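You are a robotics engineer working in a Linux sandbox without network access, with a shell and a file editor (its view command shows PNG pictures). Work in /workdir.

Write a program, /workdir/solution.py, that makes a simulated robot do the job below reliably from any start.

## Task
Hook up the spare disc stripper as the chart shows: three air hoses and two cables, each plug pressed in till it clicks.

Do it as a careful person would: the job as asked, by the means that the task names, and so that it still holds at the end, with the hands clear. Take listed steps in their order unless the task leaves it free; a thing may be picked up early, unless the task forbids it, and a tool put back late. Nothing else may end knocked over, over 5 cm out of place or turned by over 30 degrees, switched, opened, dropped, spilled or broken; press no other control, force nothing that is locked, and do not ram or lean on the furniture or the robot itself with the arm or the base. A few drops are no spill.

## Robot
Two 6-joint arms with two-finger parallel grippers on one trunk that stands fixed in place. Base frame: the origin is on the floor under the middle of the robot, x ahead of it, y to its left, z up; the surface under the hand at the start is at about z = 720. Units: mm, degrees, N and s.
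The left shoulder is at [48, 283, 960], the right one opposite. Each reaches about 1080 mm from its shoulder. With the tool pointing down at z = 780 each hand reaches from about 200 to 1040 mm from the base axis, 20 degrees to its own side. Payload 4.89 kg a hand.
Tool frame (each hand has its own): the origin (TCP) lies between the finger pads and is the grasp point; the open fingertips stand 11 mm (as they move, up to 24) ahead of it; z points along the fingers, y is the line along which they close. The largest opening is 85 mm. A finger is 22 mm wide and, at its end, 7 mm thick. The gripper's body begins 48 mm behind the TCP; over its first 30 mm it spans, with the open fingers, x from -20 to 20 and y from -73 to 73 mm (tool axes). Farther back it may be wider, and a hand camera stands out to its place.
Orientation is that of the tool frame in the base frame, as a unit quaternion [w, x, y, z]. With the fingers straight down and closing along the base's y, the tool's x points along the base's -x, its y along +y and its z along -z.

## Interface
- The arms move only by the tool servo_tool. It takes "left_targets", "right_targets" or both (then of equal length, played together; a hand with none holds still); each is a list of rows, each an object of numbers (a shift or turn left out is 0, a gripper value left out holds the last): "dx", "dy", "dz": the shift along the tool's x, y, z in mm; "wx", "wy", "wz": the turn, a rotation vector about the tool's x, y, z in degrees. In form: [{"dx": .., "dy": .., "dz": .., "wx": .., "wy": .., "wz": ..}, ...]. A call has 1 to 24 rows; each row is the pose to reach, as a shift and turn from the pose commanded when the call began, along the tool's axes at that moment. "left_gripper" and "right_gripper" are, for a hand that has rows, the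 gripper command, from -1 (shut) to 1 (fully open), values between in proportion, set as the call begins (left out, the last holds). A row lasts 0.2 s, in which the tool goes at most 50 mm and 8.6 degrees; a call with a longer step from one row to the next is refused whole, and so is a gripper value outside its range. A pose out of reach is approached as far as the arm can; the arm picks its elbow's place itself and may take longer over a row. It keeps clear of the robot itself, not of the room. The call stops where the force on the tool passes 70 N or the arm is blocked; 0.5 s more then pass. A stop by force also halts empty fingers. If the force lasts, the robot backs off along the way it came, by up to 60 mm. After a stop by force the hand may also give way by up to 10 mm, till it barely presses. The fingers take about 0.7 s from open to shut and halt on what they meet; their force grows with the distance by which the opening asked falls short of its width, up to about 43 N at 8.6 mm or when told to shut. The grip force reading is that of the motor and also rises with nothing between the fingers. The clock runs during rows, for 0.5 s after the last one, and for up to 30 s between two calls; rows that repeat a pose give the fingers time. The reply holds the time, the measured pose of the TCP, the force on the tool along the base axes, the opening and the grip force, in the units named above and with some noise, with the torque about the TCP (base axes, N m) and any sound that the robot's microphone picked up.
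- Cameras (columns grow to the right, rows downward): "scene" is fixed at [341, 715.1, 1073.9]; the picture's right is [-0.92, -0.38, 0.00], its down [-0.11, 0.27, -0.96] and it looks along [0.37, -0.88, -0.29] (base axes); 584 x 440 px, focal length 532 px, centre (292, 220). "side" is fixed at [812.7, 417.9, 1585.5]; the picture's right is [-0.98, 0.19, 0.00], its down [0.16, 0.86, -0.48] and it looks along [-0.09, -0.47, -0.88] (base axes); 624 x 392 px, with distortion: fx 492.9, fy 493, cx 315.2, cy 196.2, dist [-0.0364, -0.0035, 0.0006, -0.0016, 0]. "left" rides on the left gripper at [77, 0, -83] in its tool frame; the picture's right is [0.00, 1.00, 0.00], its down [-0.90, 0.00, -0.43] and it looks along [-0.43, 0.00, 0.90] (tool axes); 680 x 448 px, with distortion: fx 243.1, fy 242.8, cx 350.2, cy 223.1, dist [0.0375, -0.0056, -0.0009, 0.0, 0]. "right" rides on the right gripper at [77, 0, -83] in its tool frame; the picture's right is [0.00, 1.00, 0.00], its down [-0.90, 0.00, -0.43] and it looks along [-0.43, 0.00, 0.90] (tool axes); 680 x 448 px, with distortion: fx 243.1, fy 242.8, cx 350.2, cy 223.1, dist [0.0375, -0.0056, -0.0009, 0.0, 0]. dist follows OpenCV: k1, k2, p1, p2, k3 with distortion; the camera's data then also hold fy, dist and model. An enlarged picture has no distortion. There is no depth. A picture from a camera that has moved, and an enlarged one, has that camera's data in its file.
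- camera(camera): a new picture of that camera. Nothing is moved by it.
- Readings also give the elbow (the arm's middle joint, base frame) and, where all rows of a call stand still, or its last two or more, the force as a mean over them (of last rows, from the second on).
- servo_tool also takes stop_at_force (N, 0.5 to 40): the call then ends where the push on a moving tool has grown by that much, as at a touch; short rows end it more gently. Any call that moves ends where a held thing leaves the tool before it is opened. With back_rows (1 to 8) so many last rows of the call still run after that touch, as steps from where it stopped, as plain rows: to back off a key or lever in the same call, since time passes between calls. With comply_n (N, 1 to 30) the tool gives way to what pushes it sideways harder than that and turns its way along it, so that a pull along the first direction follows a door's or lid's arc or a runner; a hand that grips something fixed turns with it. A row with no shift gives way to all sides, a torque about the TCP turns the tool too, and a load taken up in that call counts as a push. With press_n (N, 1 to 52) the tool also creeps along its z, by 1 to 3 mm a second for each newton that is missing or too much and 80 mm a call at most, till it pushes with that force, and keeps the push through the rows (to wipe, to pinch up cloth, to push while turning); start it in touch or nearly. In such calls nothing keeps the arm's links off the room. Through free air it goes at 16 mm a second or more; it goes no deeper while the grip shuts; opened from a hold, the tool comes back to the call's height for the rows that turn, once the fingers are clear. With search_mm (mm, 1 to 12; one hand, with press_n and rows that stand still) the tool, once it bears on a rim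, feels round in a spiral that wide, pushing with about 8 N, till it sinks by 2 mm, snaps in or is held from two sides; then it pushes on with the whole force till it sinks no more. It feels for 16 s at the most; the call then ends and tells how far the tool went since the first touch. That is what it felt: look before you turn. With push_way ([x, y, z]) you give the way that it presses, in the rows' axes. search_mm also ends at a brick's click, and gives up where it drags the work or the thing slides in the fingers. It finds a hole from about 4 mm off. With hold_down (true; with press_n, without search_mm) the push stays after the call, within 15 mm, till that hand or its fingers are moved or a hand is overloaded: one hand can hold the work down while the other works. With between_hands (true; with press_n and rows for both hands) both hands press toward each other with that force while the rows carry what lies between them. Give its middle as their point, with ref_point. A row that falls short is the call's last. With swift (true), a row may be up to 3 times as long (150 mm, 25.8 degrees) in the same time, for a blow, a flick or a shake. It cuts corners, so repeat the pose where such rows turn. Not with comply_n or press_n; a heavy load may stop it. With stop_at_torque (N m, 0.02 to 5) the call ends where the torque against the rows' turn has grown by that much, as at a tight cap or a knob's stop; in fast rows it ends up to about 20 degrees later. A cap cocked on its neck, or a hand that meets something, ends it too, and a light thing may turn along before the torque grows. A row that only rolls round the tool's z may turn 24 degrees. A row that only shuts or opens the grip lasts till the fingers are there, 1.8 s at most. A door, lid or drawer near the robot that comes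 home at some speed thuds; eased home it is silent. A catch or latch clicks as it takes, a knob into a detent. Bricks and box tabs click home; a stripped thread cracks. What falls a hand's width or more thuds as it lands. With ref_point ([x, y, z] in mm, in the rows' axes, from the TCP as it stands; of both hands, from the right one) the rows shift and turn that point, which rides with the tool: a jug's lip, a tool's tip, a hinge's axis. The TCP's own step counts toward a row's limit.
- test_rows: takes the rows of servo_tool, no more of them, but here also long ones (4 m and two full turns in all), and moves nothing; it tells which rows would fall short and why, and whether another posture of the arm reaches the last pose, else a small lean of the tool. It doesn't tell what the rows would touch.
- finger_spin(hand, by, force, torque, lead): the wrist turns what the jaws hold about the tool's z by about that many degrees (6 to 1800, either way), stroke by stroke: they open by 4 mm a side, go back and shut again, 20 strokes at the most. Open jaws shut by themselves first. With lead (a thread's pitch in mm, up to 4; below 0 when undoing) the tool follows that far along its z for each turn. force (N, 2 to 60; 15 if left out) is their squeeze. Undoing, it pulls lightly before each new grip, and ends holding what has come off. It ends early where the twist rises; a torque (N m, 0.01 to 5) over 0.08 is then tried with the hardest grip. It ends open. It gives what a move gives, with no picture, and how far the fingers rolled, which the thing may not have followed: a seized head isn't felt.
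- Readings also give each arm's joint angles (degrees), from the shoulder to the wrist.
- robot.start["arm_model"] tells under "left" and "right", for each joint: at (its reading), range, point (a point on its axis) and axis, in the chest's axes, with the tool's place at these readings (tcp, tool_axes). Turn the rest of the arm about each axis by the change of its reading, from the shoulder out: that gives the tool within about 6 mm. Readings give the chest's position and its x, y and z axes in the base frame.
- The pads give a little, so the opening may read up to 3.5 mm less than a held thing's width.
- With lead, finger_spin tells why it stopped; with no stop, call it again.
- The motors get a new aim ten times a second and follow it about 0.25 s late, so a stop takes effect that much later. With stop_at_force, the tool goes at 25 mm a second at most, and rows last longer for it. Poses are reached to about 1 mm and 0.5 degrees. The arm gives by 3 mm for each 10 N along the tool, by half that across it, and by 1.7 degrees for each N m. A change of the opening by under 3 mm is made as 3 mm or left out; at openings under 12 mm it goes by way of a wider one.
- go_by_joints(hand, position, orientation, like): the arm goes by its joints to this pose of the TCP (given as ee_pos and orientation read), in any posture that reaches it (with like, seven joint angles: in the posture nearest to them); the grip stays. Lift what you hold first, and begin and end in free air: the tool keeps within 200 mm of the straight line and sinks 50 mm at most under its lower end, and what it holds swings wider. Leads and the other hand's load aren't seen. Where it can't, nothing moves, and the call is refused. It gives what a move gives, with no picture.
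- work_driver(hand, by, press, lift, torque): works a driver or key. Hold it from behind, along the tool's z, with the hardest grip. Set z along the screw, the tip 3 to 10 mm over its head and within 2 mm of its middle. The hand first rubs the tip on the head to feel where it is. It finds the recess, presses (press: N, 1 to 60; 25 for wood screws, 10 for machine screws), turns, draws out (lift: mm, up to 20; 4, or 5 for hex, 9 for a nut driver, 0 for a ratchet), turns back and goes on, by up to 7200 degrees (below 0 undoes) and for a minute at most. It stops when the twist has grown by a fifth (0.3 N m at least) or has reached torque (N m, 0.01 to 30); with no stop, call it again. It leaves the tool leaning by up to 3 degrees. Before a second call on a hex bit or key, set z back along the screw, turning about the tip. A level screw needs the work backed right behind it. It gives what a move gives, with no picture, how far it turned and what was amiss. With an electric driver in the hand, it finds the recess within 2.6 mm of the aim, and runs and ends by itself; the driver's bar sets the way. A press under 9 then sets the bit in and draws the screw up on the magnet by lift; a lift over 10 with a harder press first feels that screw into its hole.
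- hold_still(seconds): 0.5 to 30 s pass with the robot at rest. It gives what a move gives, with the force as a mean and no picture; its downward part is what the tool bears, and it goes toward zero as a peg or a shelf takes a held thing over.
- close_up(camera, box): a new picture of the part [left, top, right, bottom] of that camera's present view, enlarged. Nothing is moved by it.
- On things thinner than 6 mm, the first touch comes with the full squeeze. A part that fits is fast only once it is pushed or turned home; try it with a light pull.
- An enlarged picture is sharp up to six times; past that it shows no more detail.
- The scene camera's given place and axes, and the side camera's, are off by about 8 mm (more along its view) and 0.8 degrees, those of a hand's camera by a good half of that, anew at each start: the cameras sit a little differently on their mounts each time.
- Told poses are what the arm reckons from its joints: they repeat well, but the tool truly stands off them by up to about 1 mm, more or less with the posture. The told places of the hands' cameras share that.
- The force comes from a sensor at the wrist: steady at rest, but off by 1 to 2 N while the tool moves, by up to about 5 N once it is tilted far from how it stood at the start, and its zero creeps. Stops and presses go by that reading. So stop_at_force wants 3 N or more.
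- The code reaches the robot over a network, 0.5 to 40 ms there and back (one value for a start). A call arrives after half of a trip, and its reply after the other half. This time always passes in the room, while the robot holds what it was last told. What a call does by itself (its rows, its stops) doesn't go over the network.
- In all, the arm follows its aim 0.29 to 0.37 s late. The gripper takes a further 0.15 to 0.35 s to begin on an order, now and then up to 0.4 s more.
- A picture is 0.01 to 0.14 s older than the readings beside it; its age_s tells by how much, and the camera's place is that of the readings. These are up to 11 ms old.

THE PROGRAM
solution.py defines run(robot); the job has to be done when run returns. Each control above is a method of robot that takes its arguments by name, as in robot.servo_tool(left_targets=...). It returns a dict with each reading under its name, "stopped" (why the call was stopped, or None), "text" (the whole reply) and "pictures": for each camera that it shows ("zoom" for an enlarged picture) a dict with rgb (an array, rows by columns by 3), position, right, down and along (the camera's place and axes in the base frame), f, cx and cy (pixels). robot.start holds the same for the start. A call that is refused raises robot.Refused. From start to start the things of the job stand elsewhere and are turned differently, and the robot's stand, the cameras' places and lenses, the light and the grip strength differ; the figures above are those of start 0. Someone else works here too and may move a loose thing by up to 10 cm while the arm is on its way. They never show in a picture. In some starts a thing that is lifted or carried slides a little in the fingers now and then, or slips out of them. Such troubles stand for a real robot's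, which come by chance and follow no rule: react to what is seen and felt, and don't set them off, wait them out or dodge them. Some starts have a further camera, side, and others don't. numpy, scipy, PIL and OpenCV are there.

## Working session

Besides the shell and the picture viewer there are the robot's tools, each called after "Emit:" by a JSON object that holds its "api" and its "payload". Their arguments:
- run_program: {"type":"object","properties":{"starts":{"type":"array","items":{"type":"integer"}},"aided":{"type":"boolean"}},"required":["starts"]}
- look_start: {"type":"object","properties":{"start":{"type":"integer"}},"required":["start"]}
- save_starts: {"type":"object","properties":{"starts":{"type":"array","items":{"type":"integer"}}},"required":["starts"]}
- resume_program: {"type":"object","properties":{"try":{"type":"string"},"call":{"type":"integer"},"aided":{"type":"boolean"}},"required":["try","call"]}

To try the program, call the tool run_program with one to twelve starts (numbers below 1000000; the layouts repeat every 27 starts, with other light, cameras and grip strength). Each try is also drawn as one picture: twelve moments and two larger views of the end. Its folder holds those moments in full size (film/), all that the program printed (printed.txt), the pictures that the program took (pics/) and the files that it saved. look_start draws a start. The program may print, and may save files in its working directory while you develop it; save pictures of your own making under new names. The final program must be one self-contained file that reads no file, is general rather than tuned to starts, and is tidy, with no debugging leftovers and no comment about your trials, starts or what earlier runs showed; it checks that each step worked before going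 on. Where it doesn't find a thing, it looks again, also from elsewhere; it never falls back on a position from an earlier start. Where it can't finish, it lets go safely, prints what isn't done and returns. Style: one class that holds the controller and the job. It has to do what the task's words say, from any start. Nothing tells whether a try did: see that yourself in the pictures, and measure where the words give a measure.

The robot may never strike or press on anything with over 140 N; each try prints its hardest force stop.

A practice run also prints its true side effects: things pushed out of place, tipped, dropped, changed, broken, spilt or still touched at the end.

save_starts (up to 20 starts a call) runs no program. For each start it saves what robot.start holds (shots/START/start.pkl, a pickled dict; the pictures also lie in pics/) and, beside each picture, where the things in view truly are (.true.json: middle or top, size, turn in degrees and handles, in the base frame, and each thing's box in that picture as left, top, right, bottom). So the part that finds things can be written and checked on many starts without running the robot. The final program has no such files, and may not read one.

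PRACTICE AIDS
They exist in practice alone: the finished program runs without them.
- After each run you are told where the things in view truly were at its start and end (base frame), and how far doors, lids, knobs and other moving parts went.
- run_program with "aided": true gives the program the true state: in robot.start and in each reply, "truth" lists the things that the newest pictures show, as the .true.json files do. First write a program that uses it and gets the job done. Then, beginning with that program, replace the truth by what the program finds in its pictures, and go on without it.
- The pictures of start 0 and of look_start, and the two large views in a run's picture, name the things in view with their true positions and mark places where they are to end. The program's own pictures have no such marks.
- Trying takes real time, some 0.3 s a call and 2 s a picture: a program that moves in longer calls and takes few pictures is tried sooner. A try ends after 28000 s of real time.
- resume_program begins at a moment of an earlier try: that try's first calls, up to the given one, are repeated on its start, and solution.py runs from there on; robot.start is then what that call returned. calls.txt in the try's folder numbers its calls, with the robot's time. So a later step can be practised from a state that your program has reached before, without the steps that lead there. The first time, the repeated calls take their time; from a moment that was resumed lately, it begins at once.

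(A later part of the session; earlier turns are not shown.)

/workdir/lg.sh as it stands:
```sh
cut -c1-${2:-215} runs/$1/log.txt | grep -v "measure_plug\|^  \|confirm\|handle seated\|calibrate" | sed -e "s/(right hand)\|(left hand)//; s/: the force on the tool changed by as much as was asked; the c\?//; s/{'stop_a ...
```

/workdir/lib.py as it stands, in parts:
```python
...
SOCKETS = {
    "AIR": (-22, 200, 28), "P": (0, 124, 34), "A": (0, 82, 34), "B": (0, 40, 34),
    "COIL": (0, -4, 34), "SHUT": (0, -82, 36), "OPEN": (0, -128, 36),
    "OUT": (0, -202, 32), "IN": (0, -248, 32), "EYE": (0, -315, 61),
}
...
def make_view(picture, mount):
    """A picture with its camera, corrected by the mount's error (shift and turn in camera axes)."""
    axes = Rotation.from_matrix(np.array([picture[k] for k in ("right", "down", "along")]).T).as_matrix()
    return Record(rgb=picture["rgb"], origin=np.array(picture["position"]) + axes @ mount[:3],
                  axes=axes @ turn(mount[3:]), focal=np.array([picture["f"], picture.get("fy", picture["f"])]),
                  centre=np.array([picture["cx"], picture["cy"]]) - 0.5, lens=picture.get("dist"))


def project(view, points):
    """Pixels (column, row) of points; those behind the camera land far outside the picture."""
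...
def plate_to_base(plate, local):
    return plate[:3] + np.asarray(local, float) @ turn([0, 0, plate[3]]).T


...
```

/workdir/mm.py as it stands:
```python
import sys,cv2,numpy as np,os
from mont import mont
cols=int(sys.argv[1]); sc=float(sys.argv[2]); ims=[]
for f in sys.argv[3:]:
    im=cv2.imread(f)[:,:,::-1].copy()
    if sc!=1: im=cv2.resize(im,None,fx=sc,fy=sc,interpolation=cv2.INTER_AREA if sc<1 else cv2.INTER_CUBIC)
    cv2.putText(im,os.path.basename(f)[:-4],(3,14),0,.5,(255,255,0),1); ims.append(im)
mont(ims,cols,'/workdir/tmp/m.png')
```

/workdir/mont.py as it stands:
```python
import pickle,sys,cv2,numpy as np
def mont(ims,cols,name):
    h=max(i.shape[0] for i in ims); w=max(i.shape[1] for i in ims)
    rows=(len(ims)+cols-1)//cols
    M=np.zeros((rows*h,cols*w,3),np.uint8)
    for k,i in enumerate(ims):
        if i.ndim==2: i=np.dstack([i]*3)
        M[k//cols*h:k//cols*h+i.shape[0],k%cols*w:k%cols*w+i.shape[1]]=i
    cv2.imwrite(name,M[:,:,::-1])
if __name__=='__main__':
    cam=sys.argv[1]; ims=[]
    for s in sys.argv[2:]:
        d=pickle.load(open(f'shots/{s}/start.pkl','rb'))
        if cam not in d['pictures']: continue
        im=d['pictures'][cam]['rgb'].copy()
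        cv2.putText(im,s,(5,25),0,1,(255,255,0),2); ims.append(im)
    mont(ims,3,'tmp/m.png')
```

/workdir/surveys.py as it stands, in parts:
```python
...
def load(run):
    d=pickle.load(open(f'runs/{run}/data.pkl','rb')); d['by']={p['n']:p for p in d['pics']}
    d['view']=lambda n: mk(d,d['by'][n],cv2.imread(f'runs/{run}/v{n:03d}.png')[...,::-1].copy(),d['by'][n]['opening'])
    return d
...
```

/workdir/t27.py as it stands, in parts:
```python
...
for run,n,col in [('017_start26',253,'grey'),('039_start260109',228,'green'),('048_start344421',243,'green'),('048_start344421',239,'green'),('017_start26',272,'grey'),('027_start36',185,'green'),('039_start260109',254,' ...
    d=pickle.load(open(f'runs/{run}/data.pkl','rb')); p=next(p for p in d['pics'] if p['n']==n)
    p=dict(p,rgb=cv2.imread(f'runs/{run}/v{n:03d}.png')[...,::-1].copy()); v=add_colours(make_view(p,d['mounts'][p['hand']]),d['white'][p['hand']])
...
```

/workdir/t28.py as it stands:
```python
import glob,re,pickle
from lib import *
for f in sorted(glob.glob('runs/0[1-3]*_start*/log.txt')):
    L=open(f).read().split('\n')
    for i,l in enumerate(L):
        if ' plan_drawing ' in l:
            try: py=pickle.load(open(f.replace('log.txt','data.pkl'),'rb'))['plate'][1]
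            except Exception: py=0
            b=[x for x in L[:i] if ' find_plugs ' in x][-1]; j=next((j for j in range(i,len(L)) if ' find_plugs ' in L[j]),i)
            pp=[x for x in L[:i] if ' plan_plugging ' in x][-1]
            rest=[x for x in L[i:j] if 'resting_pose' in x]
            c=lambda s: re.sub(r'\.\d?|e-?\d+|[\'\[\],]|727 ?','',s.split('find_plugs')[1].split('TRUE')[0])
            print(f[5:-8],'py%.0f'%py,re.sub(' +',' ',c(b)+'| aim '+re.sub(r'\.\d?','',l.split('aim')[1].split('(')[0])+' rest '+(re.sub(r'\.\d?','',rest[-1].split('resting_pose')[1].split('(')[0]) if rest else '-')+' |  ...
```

View /workdir/tmp/m.png

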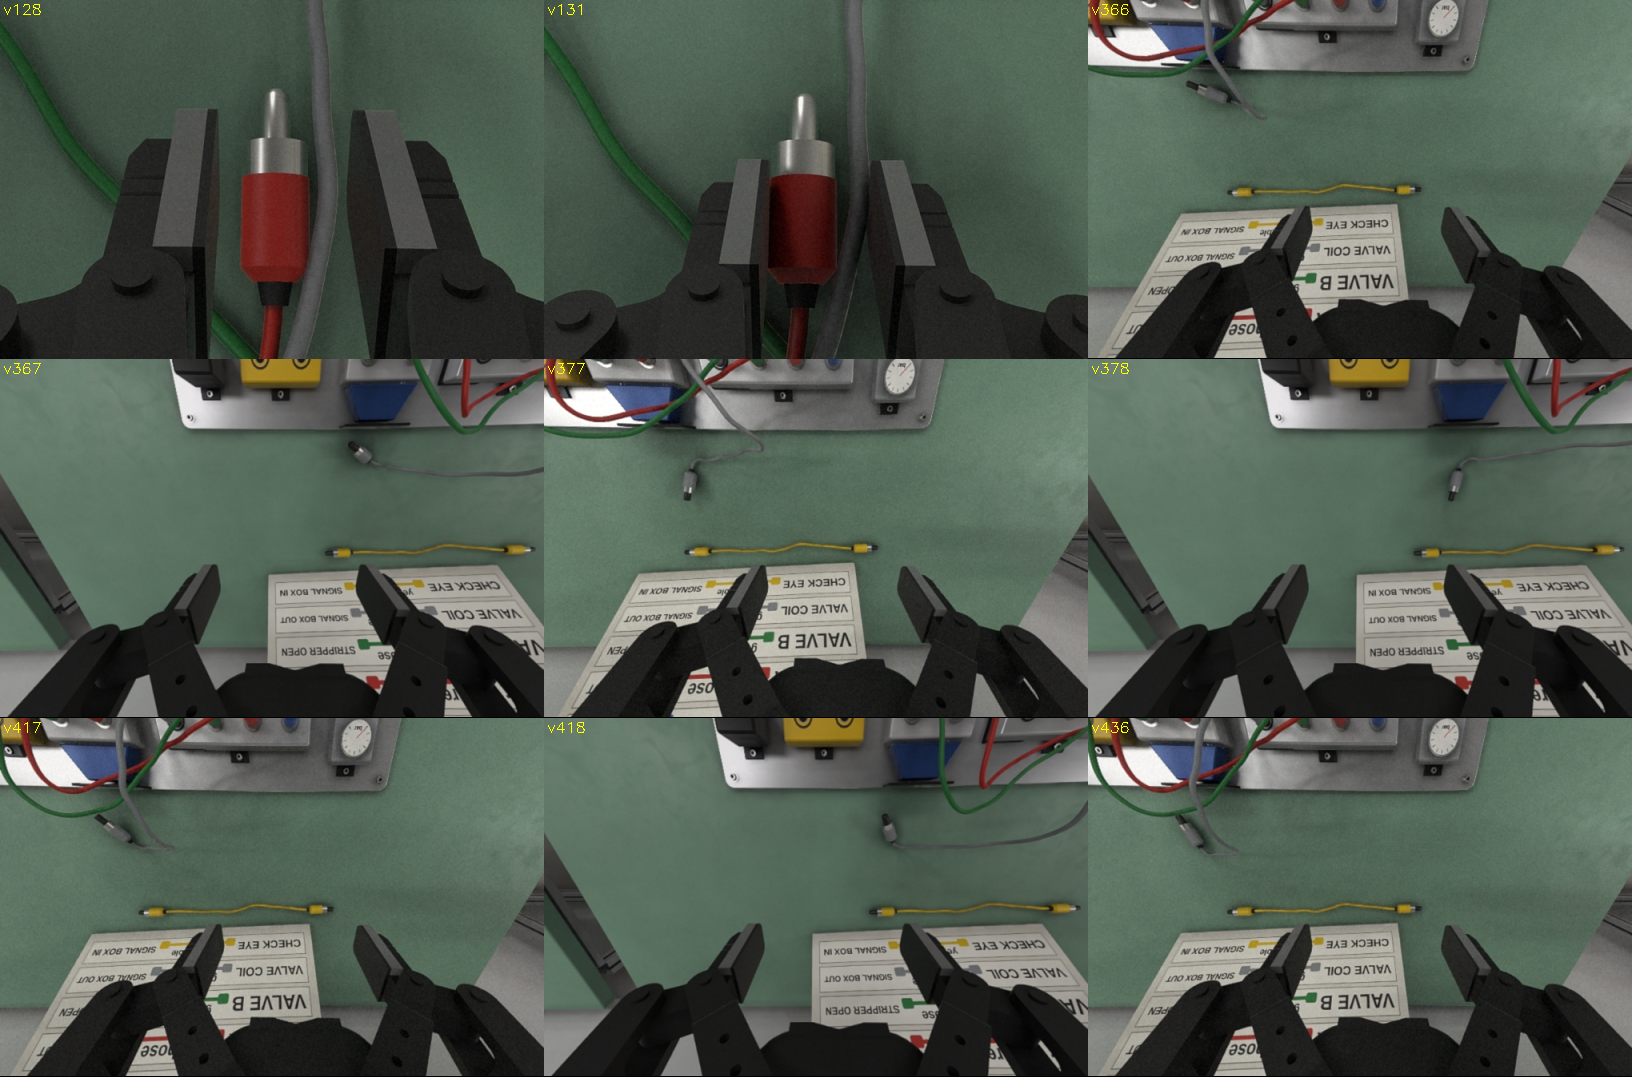

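```bash
cd /workdir && cat > h2.sh <<'EOF'
python3 hic.py "$@" | grep -v "plan_plugging None\|haul FAILED" | sed 's/ -> None//; s/ held \[[^]]*\]//; s/ wrist \[[^]]*\]//; s/TRUE.*//; s/{.stop_at_force.: /F/; s/ open 22 cost/ cost/; s/ 727.9//g; s/(\(left\|right\) hand)//; s/\.[0-9]\b//g; s/ e-\?0\b//g' | uniq | cut -c1-115
EOF
sed -i 's/0\[1-3\]\*_start/0[1-9]*_start/' t28.py; python3 t28.py | grep ^050; sh h2.sh 050_start428232 050_start226894 050_start680794 | grep -v "find_plugs [a-z]* 1 \['"
```

```text
050_start12114 py-0  green 2 776 -157 h-102 888 198 h74 | aim [898 428 727] rest [858 417 746] cost 41 | green 2 794 32 h-101 916 382 h80 
050_start236708 py-50  red 2 780 -218 h-93 799 150 h87 | aim [897 380 728] rest [858 367 747] cost 43 | red 2 777 16 h-104 906 367 h71 
050_start344421 py99  green 2 860 410 h58 735 59 h-99 | aim [897 529 728] rest [857 515 746] cost 43 | green 2 842 163 h-70 855 530 h82 
050_start428232 py100  green 2 777 44 h-159 777 373 h91 | aim [899 529 728] rest [859 516 755] cost 43 | green 2 797 176 h-136 866 528 h84 
050_start680794 py-1  green 2 767 409 h81 738 44 733 h-115 | aim [897 429 728 ] rest - | green 2 728 412 h98 740 50 732 h-114 
050_start680794 py-1  green 2 728 412 h98 740 50 732 h-114 | aim [897 429 728 ] rest - | green 2 785 418 h82 741 54 734 h-114 
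== 050_start428232
[98 c65] servo right {'press_n': 9} [658 294 783] [-1 1 0] open 15 row 3 : it sank and bears again or is held from 
[148 c102] servo left {'press_n': 9} [679 189 794] [-2 -1 6] open 15 None []
[168 c104] insert False off [ 2 1 11] 
[170 c106] look_in_hand [ 1 -0 24] lean 63 open 15 base [694 181 795] tilt 17 
[234 c146] insert False off [-0 0 4] 
[245 c151] sweep (-22 28) 
[257 c158] insert False off [-0 -0 3] 
[269 c163] sweep (16 -45) 
[282 c170] insert False off [-0 0 3] 
[347 c211] insert False off [ 0 -0 4] 
[358 c216] sweep (-22 28) 
[371 c223] insert False off [-0 -0. 4. ] 
[383 c228] sweep (16 -45) 
[395 c235] insert False off [-0 -0 2] 
[470 c280] plan_shifting right [795 -12] h-66 lean 120 cost 86 
[481 c285] servo right F6} [794 -8 759] [1 0 0] open 21 row 5 F; the []
[483 c286] pick False open 21 
[494 c294] plan_shifting right [793. -15] h-72 lean 90 cost 127 
[506 c299] servo right F6} [792 -3 757] [0 -0 1] open 21 row 6 F; the []
[508 c300] pick False open 21 
[519 c308] plan_shifting right [792 -15] h-72 lean 90 cost 215 
[531 c313] servo right F6} [791 -4 757] [0 -0 1] open 21 row 6 F; the []
[533 c314] pick False open 21 
[544 c322] plan_shifting None 
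[548 c325] plan_tugging left [773. 44 726] h-87 e7 lean 65 open 28 cost 70 
[559 c328] servo left F9} [773 60 750] [-1 -0 1] open 27 row 14 F; the []
[588 c340] plan_shifting None 
[593 c343] plan_tugging left [780 78 728] h-85 e7 lean 90 open 28 cost 61 
[604 c346] servo left F9} [779 92 750] [-0 0 1] open 28 row 14 F; the []
[622 c356] plan_shifting None 
[636 c361] servo left {} [682 181 815] [1 -1 -1] open 15 None ['heard: pop']
[638 c361] unplug ('A') True 
[704 c373] inspect {} ['AIR' 'P'] 
[796 c432] find_plugs green 2 ['[777 44] h-159' '[777 373.] h91'] 
[796 c432] plan_drawing left [777 373.] h91 lean 75 cost 28 aim [899 529 728] 
[859 c464] look_in_hand [ 2 -0 27] lean 64 open 15 base [697 -27 797] tilt 12 
[912 c495] servo left {'press_n': 9} [678 140 787] [0 -1 0] open 15 row 3 : it sank and bears again or is held from
[1029 c563] plan_plugging left [953 5] h-89 -> EYE lean 45 cost 72 
[1039 c566] pick False open 21 
[1117 c612] servo right {} [890 -190 869] [-0 1 -0] open 0 row 6 : the held thing left the tool []
[1119 c612] carry FAILED 
[1191 c656] END [] real 1413
== 050_start226894
[72 c50] plan_shifting right [ 601 -133] h-110 lean 90 cost 59 
[193 c111] servo right {'press_n': 9} [677 -83 791] [-0 -1 -0] open 15 row 3 : it sank and bears again or is held f
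[315 c183] servo right F6} [902 -96 759] [1 -1 0] open 22 row 5 F; the []
[304 c178] plan_plugging right [ 912 -114] h-59 -> OPEN lean 45 cost 110 
[317 c184] pick False open 22 
[329 c192] plan_shifting right [ 913 -114] h-59 lean 90 cost 197 
[340 c197] servo right F6} [908 -104 758] [-0 0 1] open 22 row 5 F; the []
[342 c198] pick False open 22 
[353 c206] plan_shifting None 
[357 c209] plan_tugging right [897 -88 729] h-49 e8 lean 90 open 28 cost 43 
[405 c229] servo right F6} [858 -106 757] [0 0 -0] open 22 row 5 F; the []
[394 c224] plan_plugging right [ 868 -125] h-63 -> OPEN lean 45 cost 58 
[406 c230] pick False open 22 
[418 c238] plan_shifting right [ 871 -128] h-64 lean 90 cost 155 
[430 c243] servo right F6} [866 -117 758] [-0 0 1] open 22 row 5 F; the []
[431 c244] pick False open 22 
[443 c252] plan_shifting None 
[446 c255] plan_tugging right [853. -88 727] h-67 e6 lean 90 open 28 cost 41 
[497 c275] servo right F6} [840 -146 749] [1 -0 0] open 22 row 6 F; the []
[580 c327] plan_shifting None 
[596 c332] servo right {} [682 -4 816] [-0 -1 -1] open 15 None ['heard: pop']
[599 c332] unplug ('COIL') True 
[664 c348] inspect {} ['A' 'AIR' 'B' 'OPEN' 'P' 'SHUT'] 
[666 c354] find_plugs grey 2 ['[ 786 -274] h-165' '[775. 45] h106'] 
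[666 c354] plan_shifting right [ 786 -274] h-165 lean 90 cost 22 
[764 c418] plan_shifting left [773 37.] h89 lean 90 cost 38 
[898 c492] plan_shifting right [ 921 -208 733] h10 e-27 lean -60 cost 28 
[991 c546] END [] real 1306
== 050_start680794
[28 c24] find_plugs blue 2 ['[601 56] h89' '[ 597 -284] h-87'] 
[28 c24] plan_shifting right [ 597 -284] h-87 lean 90 cost 19 
[102 c63] insert False off [ 0 -0 3] 
[111 c68] sweep (-22 28) 
[115 c71] servo right {'press_n': 9} [655 200 781] [0 -0 3] open 15 row 3 : it sank and bears again or is held from
[135 c77] insert False off [-0 0 3] 
[147 c82] sweep (16 -45) 
[159 c89] insert False off [ 0 -0 4] 
[238 c121] insert False off [-1 -0 3] 
[249 c126] sweep (-22 28) 
[310 c168] plan_plugging left [802 12 744] h80 e-54 -> SHUT lean 45 cost 21 
[319 c171] pick False open 21 
[366 c199] insert False off [-0 -0 3] 
[377 c204] sweep (-22 28) 
[398 c217] plan_shifting left [773. 181] h101 lean 90 cost 42 
[412 c224] pick False open 2 
[470 c259] plan_drawing left [767. 409] h81 lean 90 cost 5 aim [897 429 728. ] 
[470 c259] plan_plugging left [767. 409] h81 -> OPEN lean 45 cost 88 
[483 c262] pick False open 22 
[494 c271] plan_drawing left [728 412] h98 lean 90 cost 5 aim [897 429 728. ] 
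[494 c271] plan_plugging left [728 412] h98 -> OPEN lean 45 cost 86 
[506 c274] pick False open 22 
[605 c338] find_plugs grey 2 ['[ 889 -190] h-103' '[952. 196.] h78'] 
[605 c338] plan_shifting right [ 889 -190] h-103 lean 90 cost 39 
[841 c476] END [] real 1057
```

```bash
cd /workdir && cat ins.py; sh lg.sh 050_start428232 200 | awk '/c1[0-9][0-9]\]|c2[0-7][0-9]\]/' | grep -v resting | cut -c1-175; python3 mm.py 4 0.62 $(ls runs/050_start428232/v{106,139,140,141,148,160,213,225}.png runs/050_start680794/v{057,065,079,115,123,201}.png runs/050_start691796/v{207,215,227}.png 2>/dev/null)
```

```text
import sys,re,numpy as np
def calls(run):
    t=open(f'runs/{run}/texts.txt').read(); out={}
    for p in re.split(r'(?m)^(?=\d+ (?:servo_tool|camera|close_up|hold_still|go_by_joints) )',t):
        if not p.strip(): continue
        head=p.split('\n')[0]; n=int(head.split()[0]); h='left' if 'left_targets' in head else 'right'
        g=lambda k:(lambda m: np.array(eval(m[1])) if m else None)(re.search(h+'_'+k+r': (.*)',p))
        f=g('mean force'); out[n]=dict(servo='servo' in head,pos=g('ee_pos'),f=g('wrist_force') if f is None else f,snap='snap' in p,hand=h)
    return out
for run in sys.argv[1:]:
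    C=calls(run); name=''
    for l in open(f'runs/{run}/log.txt'):
        m=re.search(r'-> (\w+)',l)
        if m and 'plan_' in l: name=m[1]
        m=re.match(r'\[\d+ c(\d+)\] (?:press|insert) (\w+) off \[(.*?)\]',l)
        if m:
            n=int(m[1]); home=C[n]['pos']-np.array(m[3].split(),float); a=n
            while C[a-1]['servo'] and C[a-1]['pos'][2]-home[2]<19 and n-a<10: a-=1
            f0=C[a]['f']
            print(run[4:].replace('start',''),f'{name:4s}',C[n]['hand'][0],' '.join(f"{(C[k]['pos']-home)[2]:.1f}/{(C[k]['f']-f0)[2]:.0f}({(C[k]['f']-f0)[0]:.0f},{(C[k]['f']-f0)[1]:.0f})"+'*'*C[k]['snap'] for k in range(a+1,n)).replace('-0,','0,').replace('-0)','0)'), (C[n]['pos']-home).round(1)[:2])
[148 c102] servo left {'press_n': 9} [679.7 189 794.6] [-2.7 -1.2 6.5] open 15.3
[168 c104] insert False off [ 2.4 1.8 11.2] 
[170 c106] look_in_hand [ 1.8 -0.2 24.9] lean 63.8 open 15.3 base [694.6 181.3 795.4] tilt 17 TRUE [([694 181 795] 17 17) ([817 -56 728] 31 90)] 
[173 c108] look_in_hand [ 2. -0.7 25.4] lean 66.2 open 15.3 base [698.5 181.2 795.4] tilt 2.7 TRUE [([698 181 795] 45 3) ([816 -58 728] 25 90)] 
[192 c114] lay_down done 
[200 c128] find_plugs red 2 ['[825.4 -58.8 727.9] h-52 e0' '[569. 144.5 728.8] h120 e-7'] TRUE [([569 145 729] 23 83) ([825 -58 728] -142 90)] 
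[200 c128] plan_plugging left [569. 144.5 728.8] h120 e-7 -> A held [ 1.7 0. 27.5] lean 45 wrist [-0.06 0.1 0.99] open 22 cost -1 
[215 c136] pick True open 15.3 
[215 c137] look_in_hand [ 1.9 -0.2 28.5] lean 45.5 open 15.3 base [566.2 149.5 773.4] tilt 84.2 TRUE [([567 149 773] 23 83) ([825 -59 728] -140 90)] 
[221 c139] look_in_hand [ 0.5 -0.4 28.7] lean 46 open 15.3 base [699.3 182.1 795.9] tilt 0.7 TRUE [([698 182 796] 41 1) ([816 -46 728] 33 90)] 
[234 c146] insert False off [-0.2 0.1 4.4] 
[236 c148] look_in_hand [ 0.8 -0.4 28.5] lean 46.6 open 15.3 base [698.1 181.6 792.3] tilt 1 TRUE [([697 182 792] 42 0) ([798 -57 728] 16 90)] 
[245 c151] sweep (-22 28) 
[257 c158] insert False off [-0.2 -0.2 3.2] 
[260 c160] look_in_hand [ 0.4 -0.2 28.5] lean 45.4 open 15.3 base [697. 182. 794.6] tilt 1.3 TRUE [([696 182 794] 42 2) ([794 -59 728] 11 90)] 
[269 c163] sweep (16 -45) 
[282 c170] insert False off [-0.1 0.3 3.5] 
[303 c177] lay_down done 
[311 c192] find_plugs red 2 ['[811.1 -49.9 727.9] h-54 e0' '[574.9 207. 727.9] h118 e0'] TRUE [([575 207 728] 28 88) ([811 -50 728] -144 90)] 
[311 c192] plan_plugging left [574.9 207. 727.9] h118 e0 -> A held [ 1.7 0. 27.5] lean 45 wrist [0 0 1] open 22 cost -1 
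[327 c200] pick True open 15.6 
[327 c201] look_in_hand [ 3.6 -0.4 27.6] lean 47.1 open 15.6 base [574. 207.7 774.7] tilt 91.9 TRUE [([574 207 774] 28 91) ([811 -50 728] -144 90)] 
[334 c204] look_in_hand [ 2.2 -0.6 28.1] lean 47.7 open 15.3 base [699.5 181.9 795.9] tilt 0.4 TRUE [([699 182 796] 100 0) ([807 -54 728] 28 90)] 
[347 c211] insert False off [ 0.5 -0.4 4.3] 
[350 c213] look_in_hand [ 2.4 -0.2 27.7] lean 49.2 open 15.3 base [697.9 182.5 792.7] tilt 2 TRUE [([697 183 793] 101 1) ([808 -56 728] 28 90)] 
[358 c216] sweep (-22 28) 
[371 c223] insert False off [-0.3 -0. 4. ] 
[373 c225] look_in_hand [ 2.7 -0.1 27.3] lean 49.2 open 15.3 base [697.4 183. 793.6] tilt 0.2 TRUE [([697 183 794] 102 1) ([802 -61 728] 23 90)] 
[383 c228] sweep (16 -45) 
[395 c235] insert False off [-0.1 -0.1 2.3] 
[418 c242] lay_down done 
[426 c254] find_plugs red 2 ['[793.5 -8.4 727.9] h-54 e0' '[568.8 264.6 727.9] h95 e0'] TRUE [([569 265 728] 5 90) ([794 -9 728] -145 90)] 
[426 c254] plan_plugging left [568.8 264.6 727.9] h95 e0 -> A held [ 1.7 0. 27.5] lean 45 wrist [0 0 1] open 22 cost 8 
[442 c262] pick True open 15.3 
[442 c263] look_in_hand [ 1.9 -0.4 27.2] lean 45.7 open 15.3 base [567.6 265.3 772.9] tilt 90.8 TRUE [([568 265 772] 5 90) ([794 -8 728] -144 90)] 
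[449 c266] look_in_hand [ 0.7 -0.3 27.6] lean 46.4 open 15.3 base [699.4 180.8 795.7] tilt 0.7 TRUE [([699 181 796] 135 0) ([801 -9 728] 30 90)] 
[456 c271] servo left {} [679.2 181.8 782.4] [1.3 -1.1 13.8] open 15.3 None ['heard: snap']
[460 c272] insert True off [ 0.5 0.2 -0.2] 
```

View /workdir/tmp/m.png

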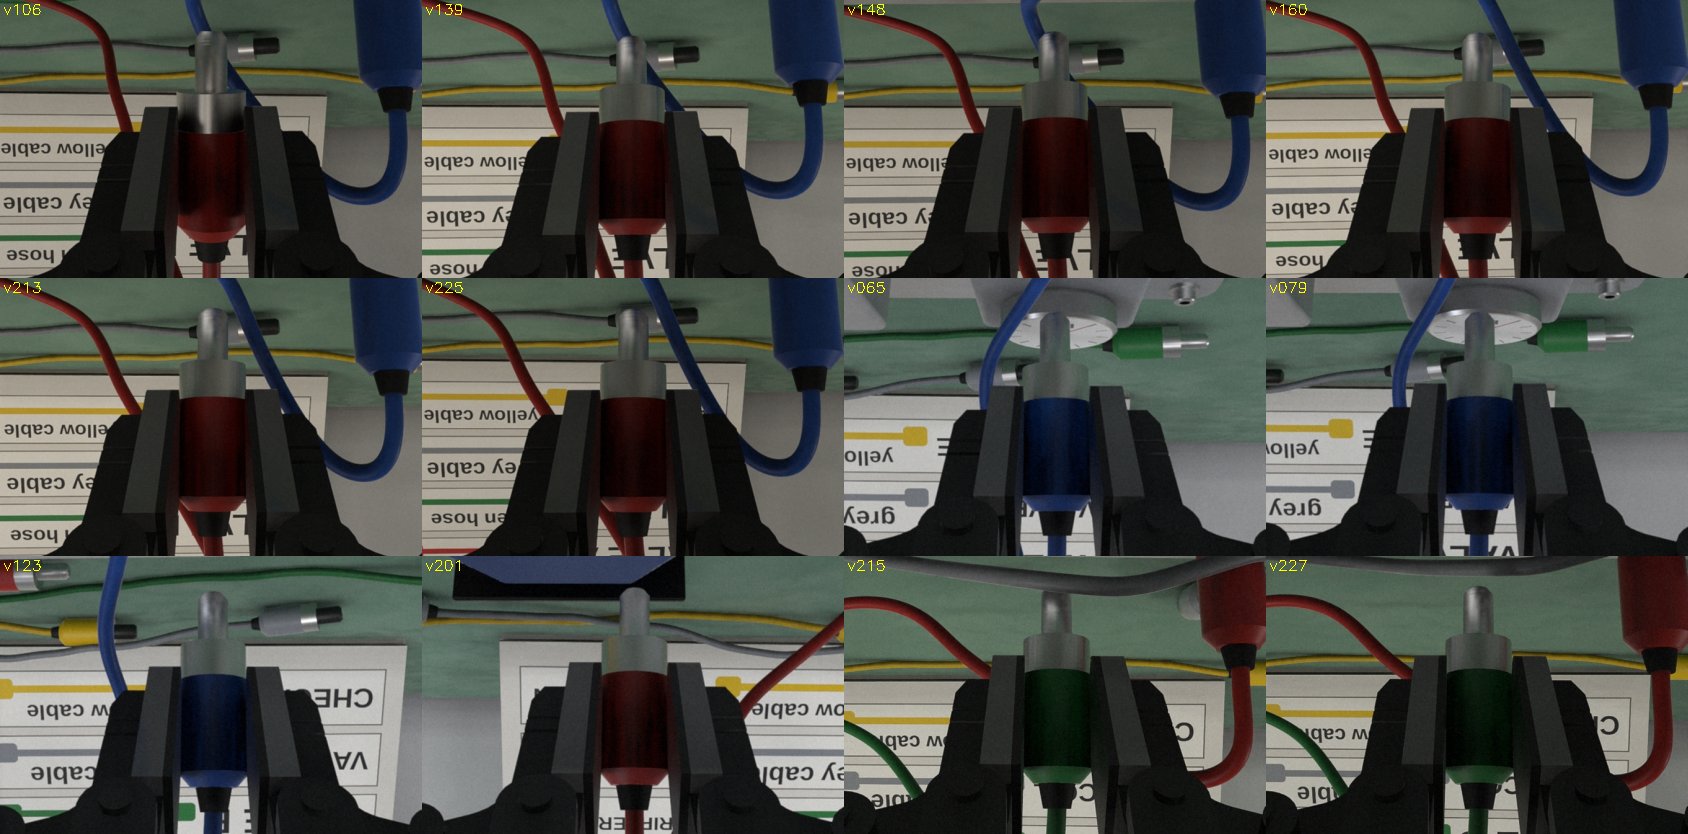

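```bash
cd /workdir && cat > t30.py <<'EOF'
import sys,pickle
from lib import *
rows=[]
for spec in sys.argv[1:]:
    run,a,b,name=spec.split(':'); d=pickle.load(open(f'runs/{run}/data.pkl','rb')); s=plate_to_base(d['plate'],SOCKETS[name]); ims=[]
    for p in d['pics']:
        if int(a)<=p['n']<=int(b) and p.get('dist') is not None and p['opening']>80:
            im=cv2.imread(f"runs/{run}/v{p['n']:03d}.png"); v=make_view(dict(p,rgb=im),d['mounts'][p['hand']])
            if v.focal[0]>300: continue
            c=project(v,s)
            if not(0<c[0]<680 and 0<c[1]<448): continue
            k=3.2; M=np.array([[k,0,210-k*c[0]],[0,k,210-k*c[1]]]); o=cv2.warpAffine(im,M,(420,420),flags=cv2.INTER_CUBIC)
            cv2.putText(o,f"{run[-6:]} {p['n']} {name}",(3,14),0,0.5,(0,255,255)); ims.append(o)
    ims=(ims+[np.zeros((420,420,3),np.uint8)]*4)[:4]; rows.append(np.hstack(ims))
cv2.imwrite('tmp/m.png',np.vstack(rows))
EOF
python3 t30.py 050_start428232:178:192:A 050_start428232:243:254:A 050_start680794:90:110:AIR; grep -c "insert False" runs/0{27,28,39,48,49,50}_*/log.txt | grep -v ":0"
```

```text
runs/027_start47/log.txt:1
runs/028_start28/log.txt:1
runs/028_start39/log.txt:1
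runs/028_start42/log.txt:2
runs/039_start260109/log.txt:1
runs/039_start344421/log.txt:1
runs/039_start428232/log.txt:2
runs/050_start236708/log.txt:2
runs/050_start428232/log.txt:7
runs/050_start680794/log.txt:5
runs/050_start691796/log.txt:2
```

View /workdir/tmp/m.png

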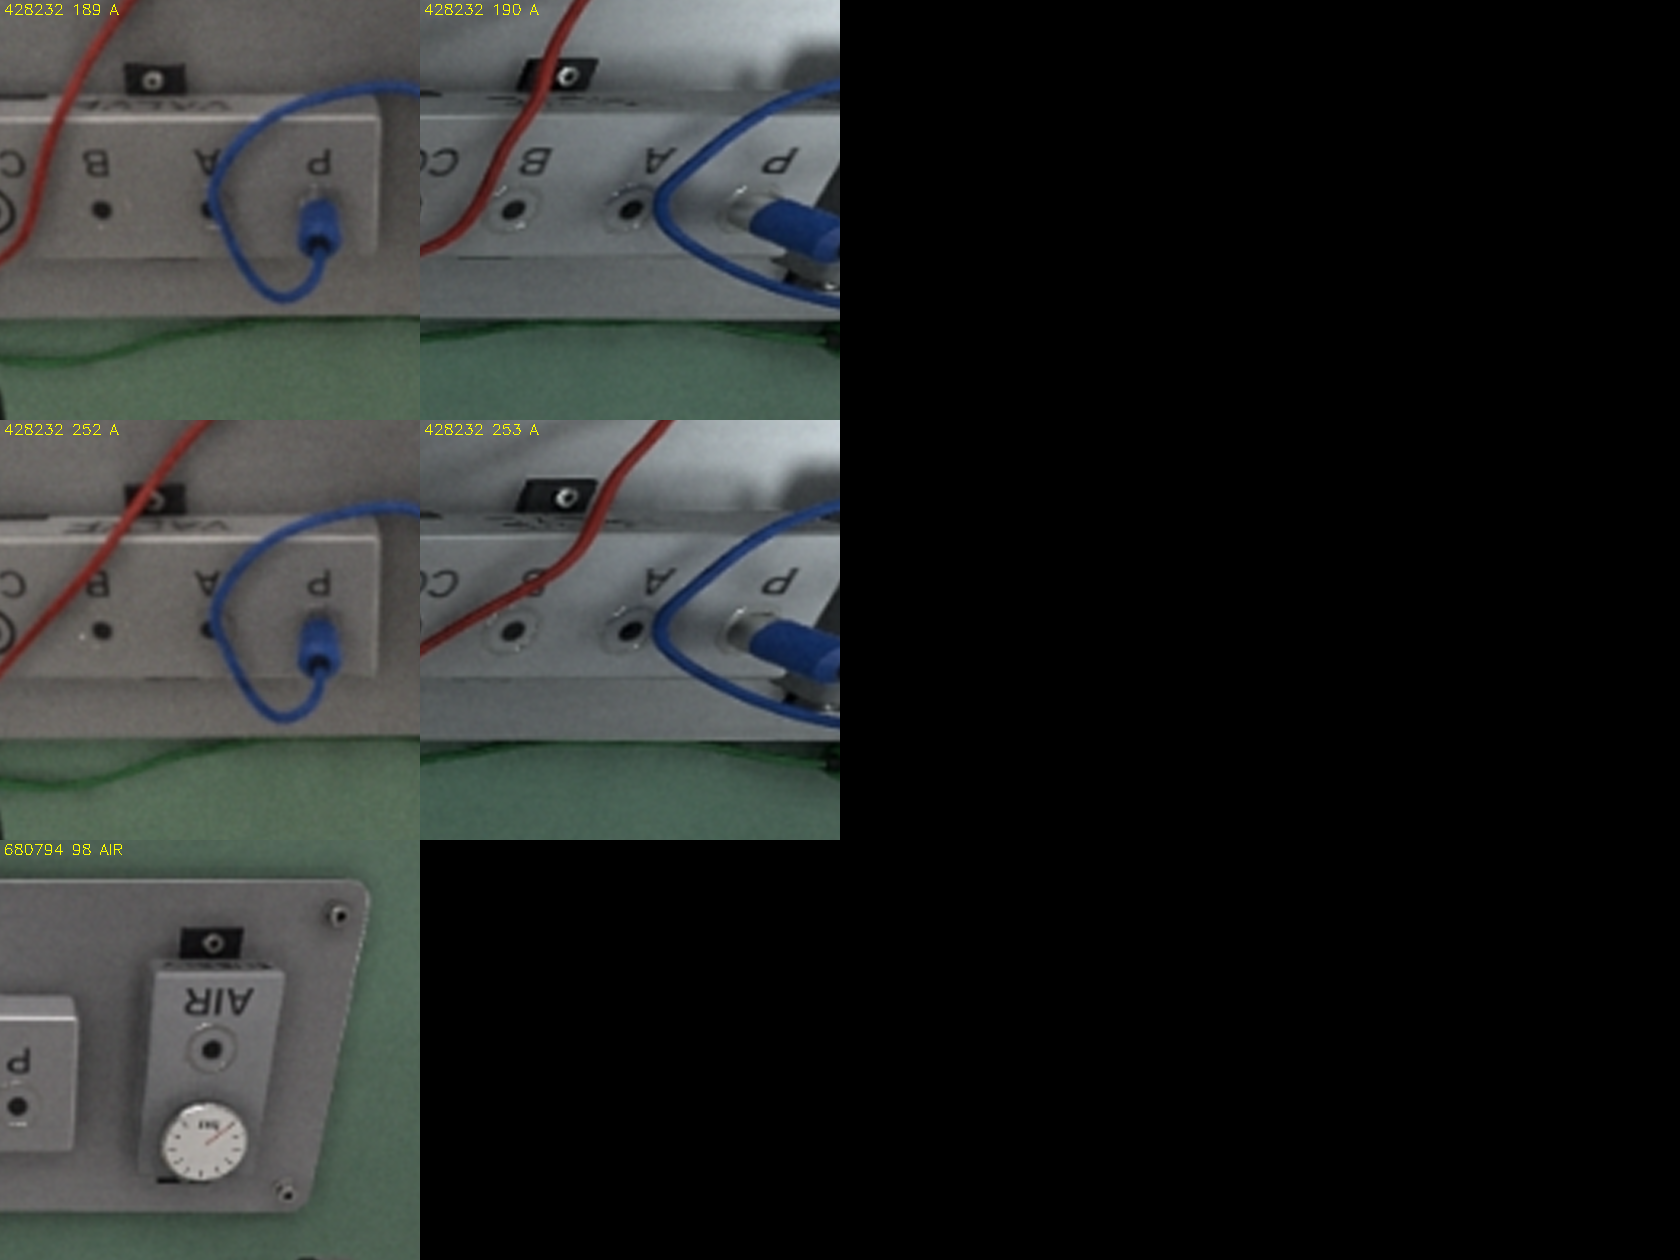

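```bash
cd /workdir && ls && wc -l src/*.py && cat src/a_head.py
```

```text
ba0.py
base0.py
build.sh
chk.py
collect1.py
crop.py
cross.py
data.py
dev.cfg
e1.py
e30.py
e31.py
e40.py
e41.py
e42.py
e43.py
ed.py
exp1.py
exp2.py
fin.py
final_029.py
geo.py
h2.sh
hic.py
ins.py
kin.py
lay.py
lg.sh
lib.py
loop.txt
mk.py
mm.py
mont.py
pics
resume.cfg
runs
shots
solution.py
sp.py
src
src_014
src_016
src_017
src_027
src_029
src_039
src_049
start0
story.py
surveys.py
t1.py
t10.py
t11.py
t12.py
t13.py
t13b.py
t14.py
t15.py
t16.py
t17.py
t18.py
t19.py
t2.py
t20.py
t21.py
t22.py
t23.py
t24.py
t25.py
t26.py
t27.py
t28.py
t29.py
t3.py
t30.py
t4.py
t5.py
t6.py
t7.py
t8.py
t9.py
tmp
tugs.py
tw.py
tx.py
vis0.py
   90 src/a_head.py
  237 src/b_geom.py
  424 src/c_plug.py
  715 src/d_job.py
   94 src/z_dev.py
 1560 total
"""Hook up the spare disc stripper: three air hoses and two cables, ten plugs in all.

The hand cameras find the plate and are calibrated on its sockets. Each plug is found where it
lies, taken with the hand leaning by 45 degrees, stood upright, measured in the fingers and pressed
into its socket till it clicks. A plug that cannot be taken that way is first laid somewhere better,
if need be by its lead. At the end every plug is looked at, and one that is not home is done again.
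Units are mm, degrees and N; places are in the base frame unless they are called local (plate frame).
"""
import functools
import itertools
from types import SimpleNamespace as Record

import cv2
import numpy as np
from scipy import ndimage
from scipy.optimize import least_squares
from scipy.spatial.transform import Rotation

# The chart: each lead with its two sockets.
CHART = {
    "blue": ("AIR", "P"),
    "red": ("A", "SHUT"),
    "green": ("B", "OPEN"),
    "grey": ("COIL", "OUT"),
    "yellow": ("EYE", "IN"),
}
COLOUR_OF = {name: colour for colour, names in CHART.items() for name in names}
CABLES = ("grey", "yellow")
LEAD_LENGTH = {"blue": 290, "red": 320, "green": 320, "grey": 340, "yellow": 260}

# The plate in its own frame: y runs along the row of sockets, x to the back, z up from the bench.
SOCKETS = {
    "AIR": (-22, 200, 28), "P": (0, 124, 34), "A": (0, 82, 34), "B": (0, 40, 34),
    "COIL": (0, -4, 34), "SHUT": (0, -82, 36), "OPEN": (0, -128, 36),
    "OUT": (0, -202, 32), "IN": (0, -248, 32), "EYE": (0, -315, 61),
}
ROW_MIDDLE = -50
TOWARD_MATE = {a: np.sign(SOCKETS[b][1] - SOCKETS[a][1]) for pair in CHART.values() for a, b in (pair, pair[::-1])}
# Solid parts as (x from, x to, y from, y to, top).
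PLATE = (-83, 67, -361, 262, 4)
BLOCKS = [
    (-52, 42, 179, 221, 28), (-3, 33, 182, 218, 41), (-39, 21, -29, 147, 34),
    (-38, 21, -151, -59, 36), (21, 58, -142, -68, 34), (57, 62, -144, -66, 44),
    (-38, 20, -271, -179, 32), (-38, 20, -336, -293, 61),
]
CRAMPED = [PLATE, (67, 92, -172, -38, 4)]  # the plate, and the strip behind the stripper's back wall
PAINTED_BLOCKS = {"blue": BLOCKS[4:5], "yellow": BLOCKS[6:7]}
FITTINGS = [
    (-65, 52, 188, 213, 11), (-50, 33, 48, 72, 11), (-50, -38, -117, -93, 11),
    (-50, 33, -238, -213, 11), (-50, 33, -330, -305, 11),
    (-77, -65, 243, 255, 10), (49, 61, 243, 255, 10),
    (-77, -65, -355, -343, 10), (49, 61, -355, -343, 10),
]

CHART_HALF_WIDTH = 210
CHART_SLOPE = np.array([0.574, 0.0, 0.819])

# A plug's radius along its axis, from the lead's end to the collar; its pin runs on to PIN_TIP.
PLUG_PROFILE = [(-27, 2.9), (-22.01, 3.9), (-22, 5.0), (-19, 7.8), (1, 7.8), (1.01, 7.5), (9, 7.5)]
PIN_TIP, PIN_LENGTH, BODY_MIDDLE, BODY_RADIUS = 22.0, 13.0, -9.0, 7.9
SEATED_HEIGHT = PIN_TIP - PIN_LENGTH
GRIP_STATION, PAD_TIP, PAD_HALF_WIDTH = -11.5, 24.0, 11.0

# Ways to take a plug or its lead, as (cost, lean, depth, camera side), and the rolls about its axis.
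PLUGGING_STYLES = [(abs(lean - 45) / 2 + 8 * (6.5 - depth), lean, depth, 1)
                   for lean in (45, 53, 37) for depth in (6.5, 5.5, 4.5)]
SHIFTING_STYLES = [(abs(lean - 90) / 6 + 5 * (6.5 - depth), lean, depth, side)
                   for lean in range(45, 136, 15) for depth in (6.5, 4.5, 2.5) for side in (1, -1)]
TUGGING_STYLES = [(abs(lean - 90) / 4 + 12 - depth, lean, depth, side)
                  for lean in (90, 65, 115) for depth in (12, 0.8) for side in (1, -1)]
ROLLS = (0, -5, 5, -12, 12, -25, 25, -45, 45, -70, 70, -100, 100, -135, 135)

FRONT_LOOKOUT, BACK_LOOKOUT, FURTHER_LOOKOUTS = (-50, 170), (160, 170), [(60, 120), (70, 350), (-130, 250)]
INSPECTION_LOOKOUTS = [(-70, 150, 140, 0, -45), (-50, 210, 190, -20, -25), (-70, 130, 120, 0, -50)]
LAYING_HALF_WIDTH = 480  # how far to the side a plug may be laid down
HOVER = 32  # how far over its seat a plug is lined up
HOME_GAP = 1.5  # a plug that stands farther out than this has not clicked
SWEEPS = [(-22, 28), (16, -45)]  # strokes of the pin across a socket, along the plate's x
SNAG_FORCE = 8  # a lead that pulls harder than this has caught on something
UPWARD_GIVE, SIDEWAYS_GIVE = 0.48, 0.3  # mm for each N on the leaning hand

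HANDS = ("left", "right")
SIDE = {"left": 1, "right": -1}
ARM_BASE = np.array([60.0, 420.0, 960.0])
BENCH_Z = 720.0
UP = np.array([0.0, 0.0, 1.0])
FINGERS_DOWN = np.diag([-1.0, 1.0, -1.0])
STAND_STILL = [{"dz": 0}] * 3
```

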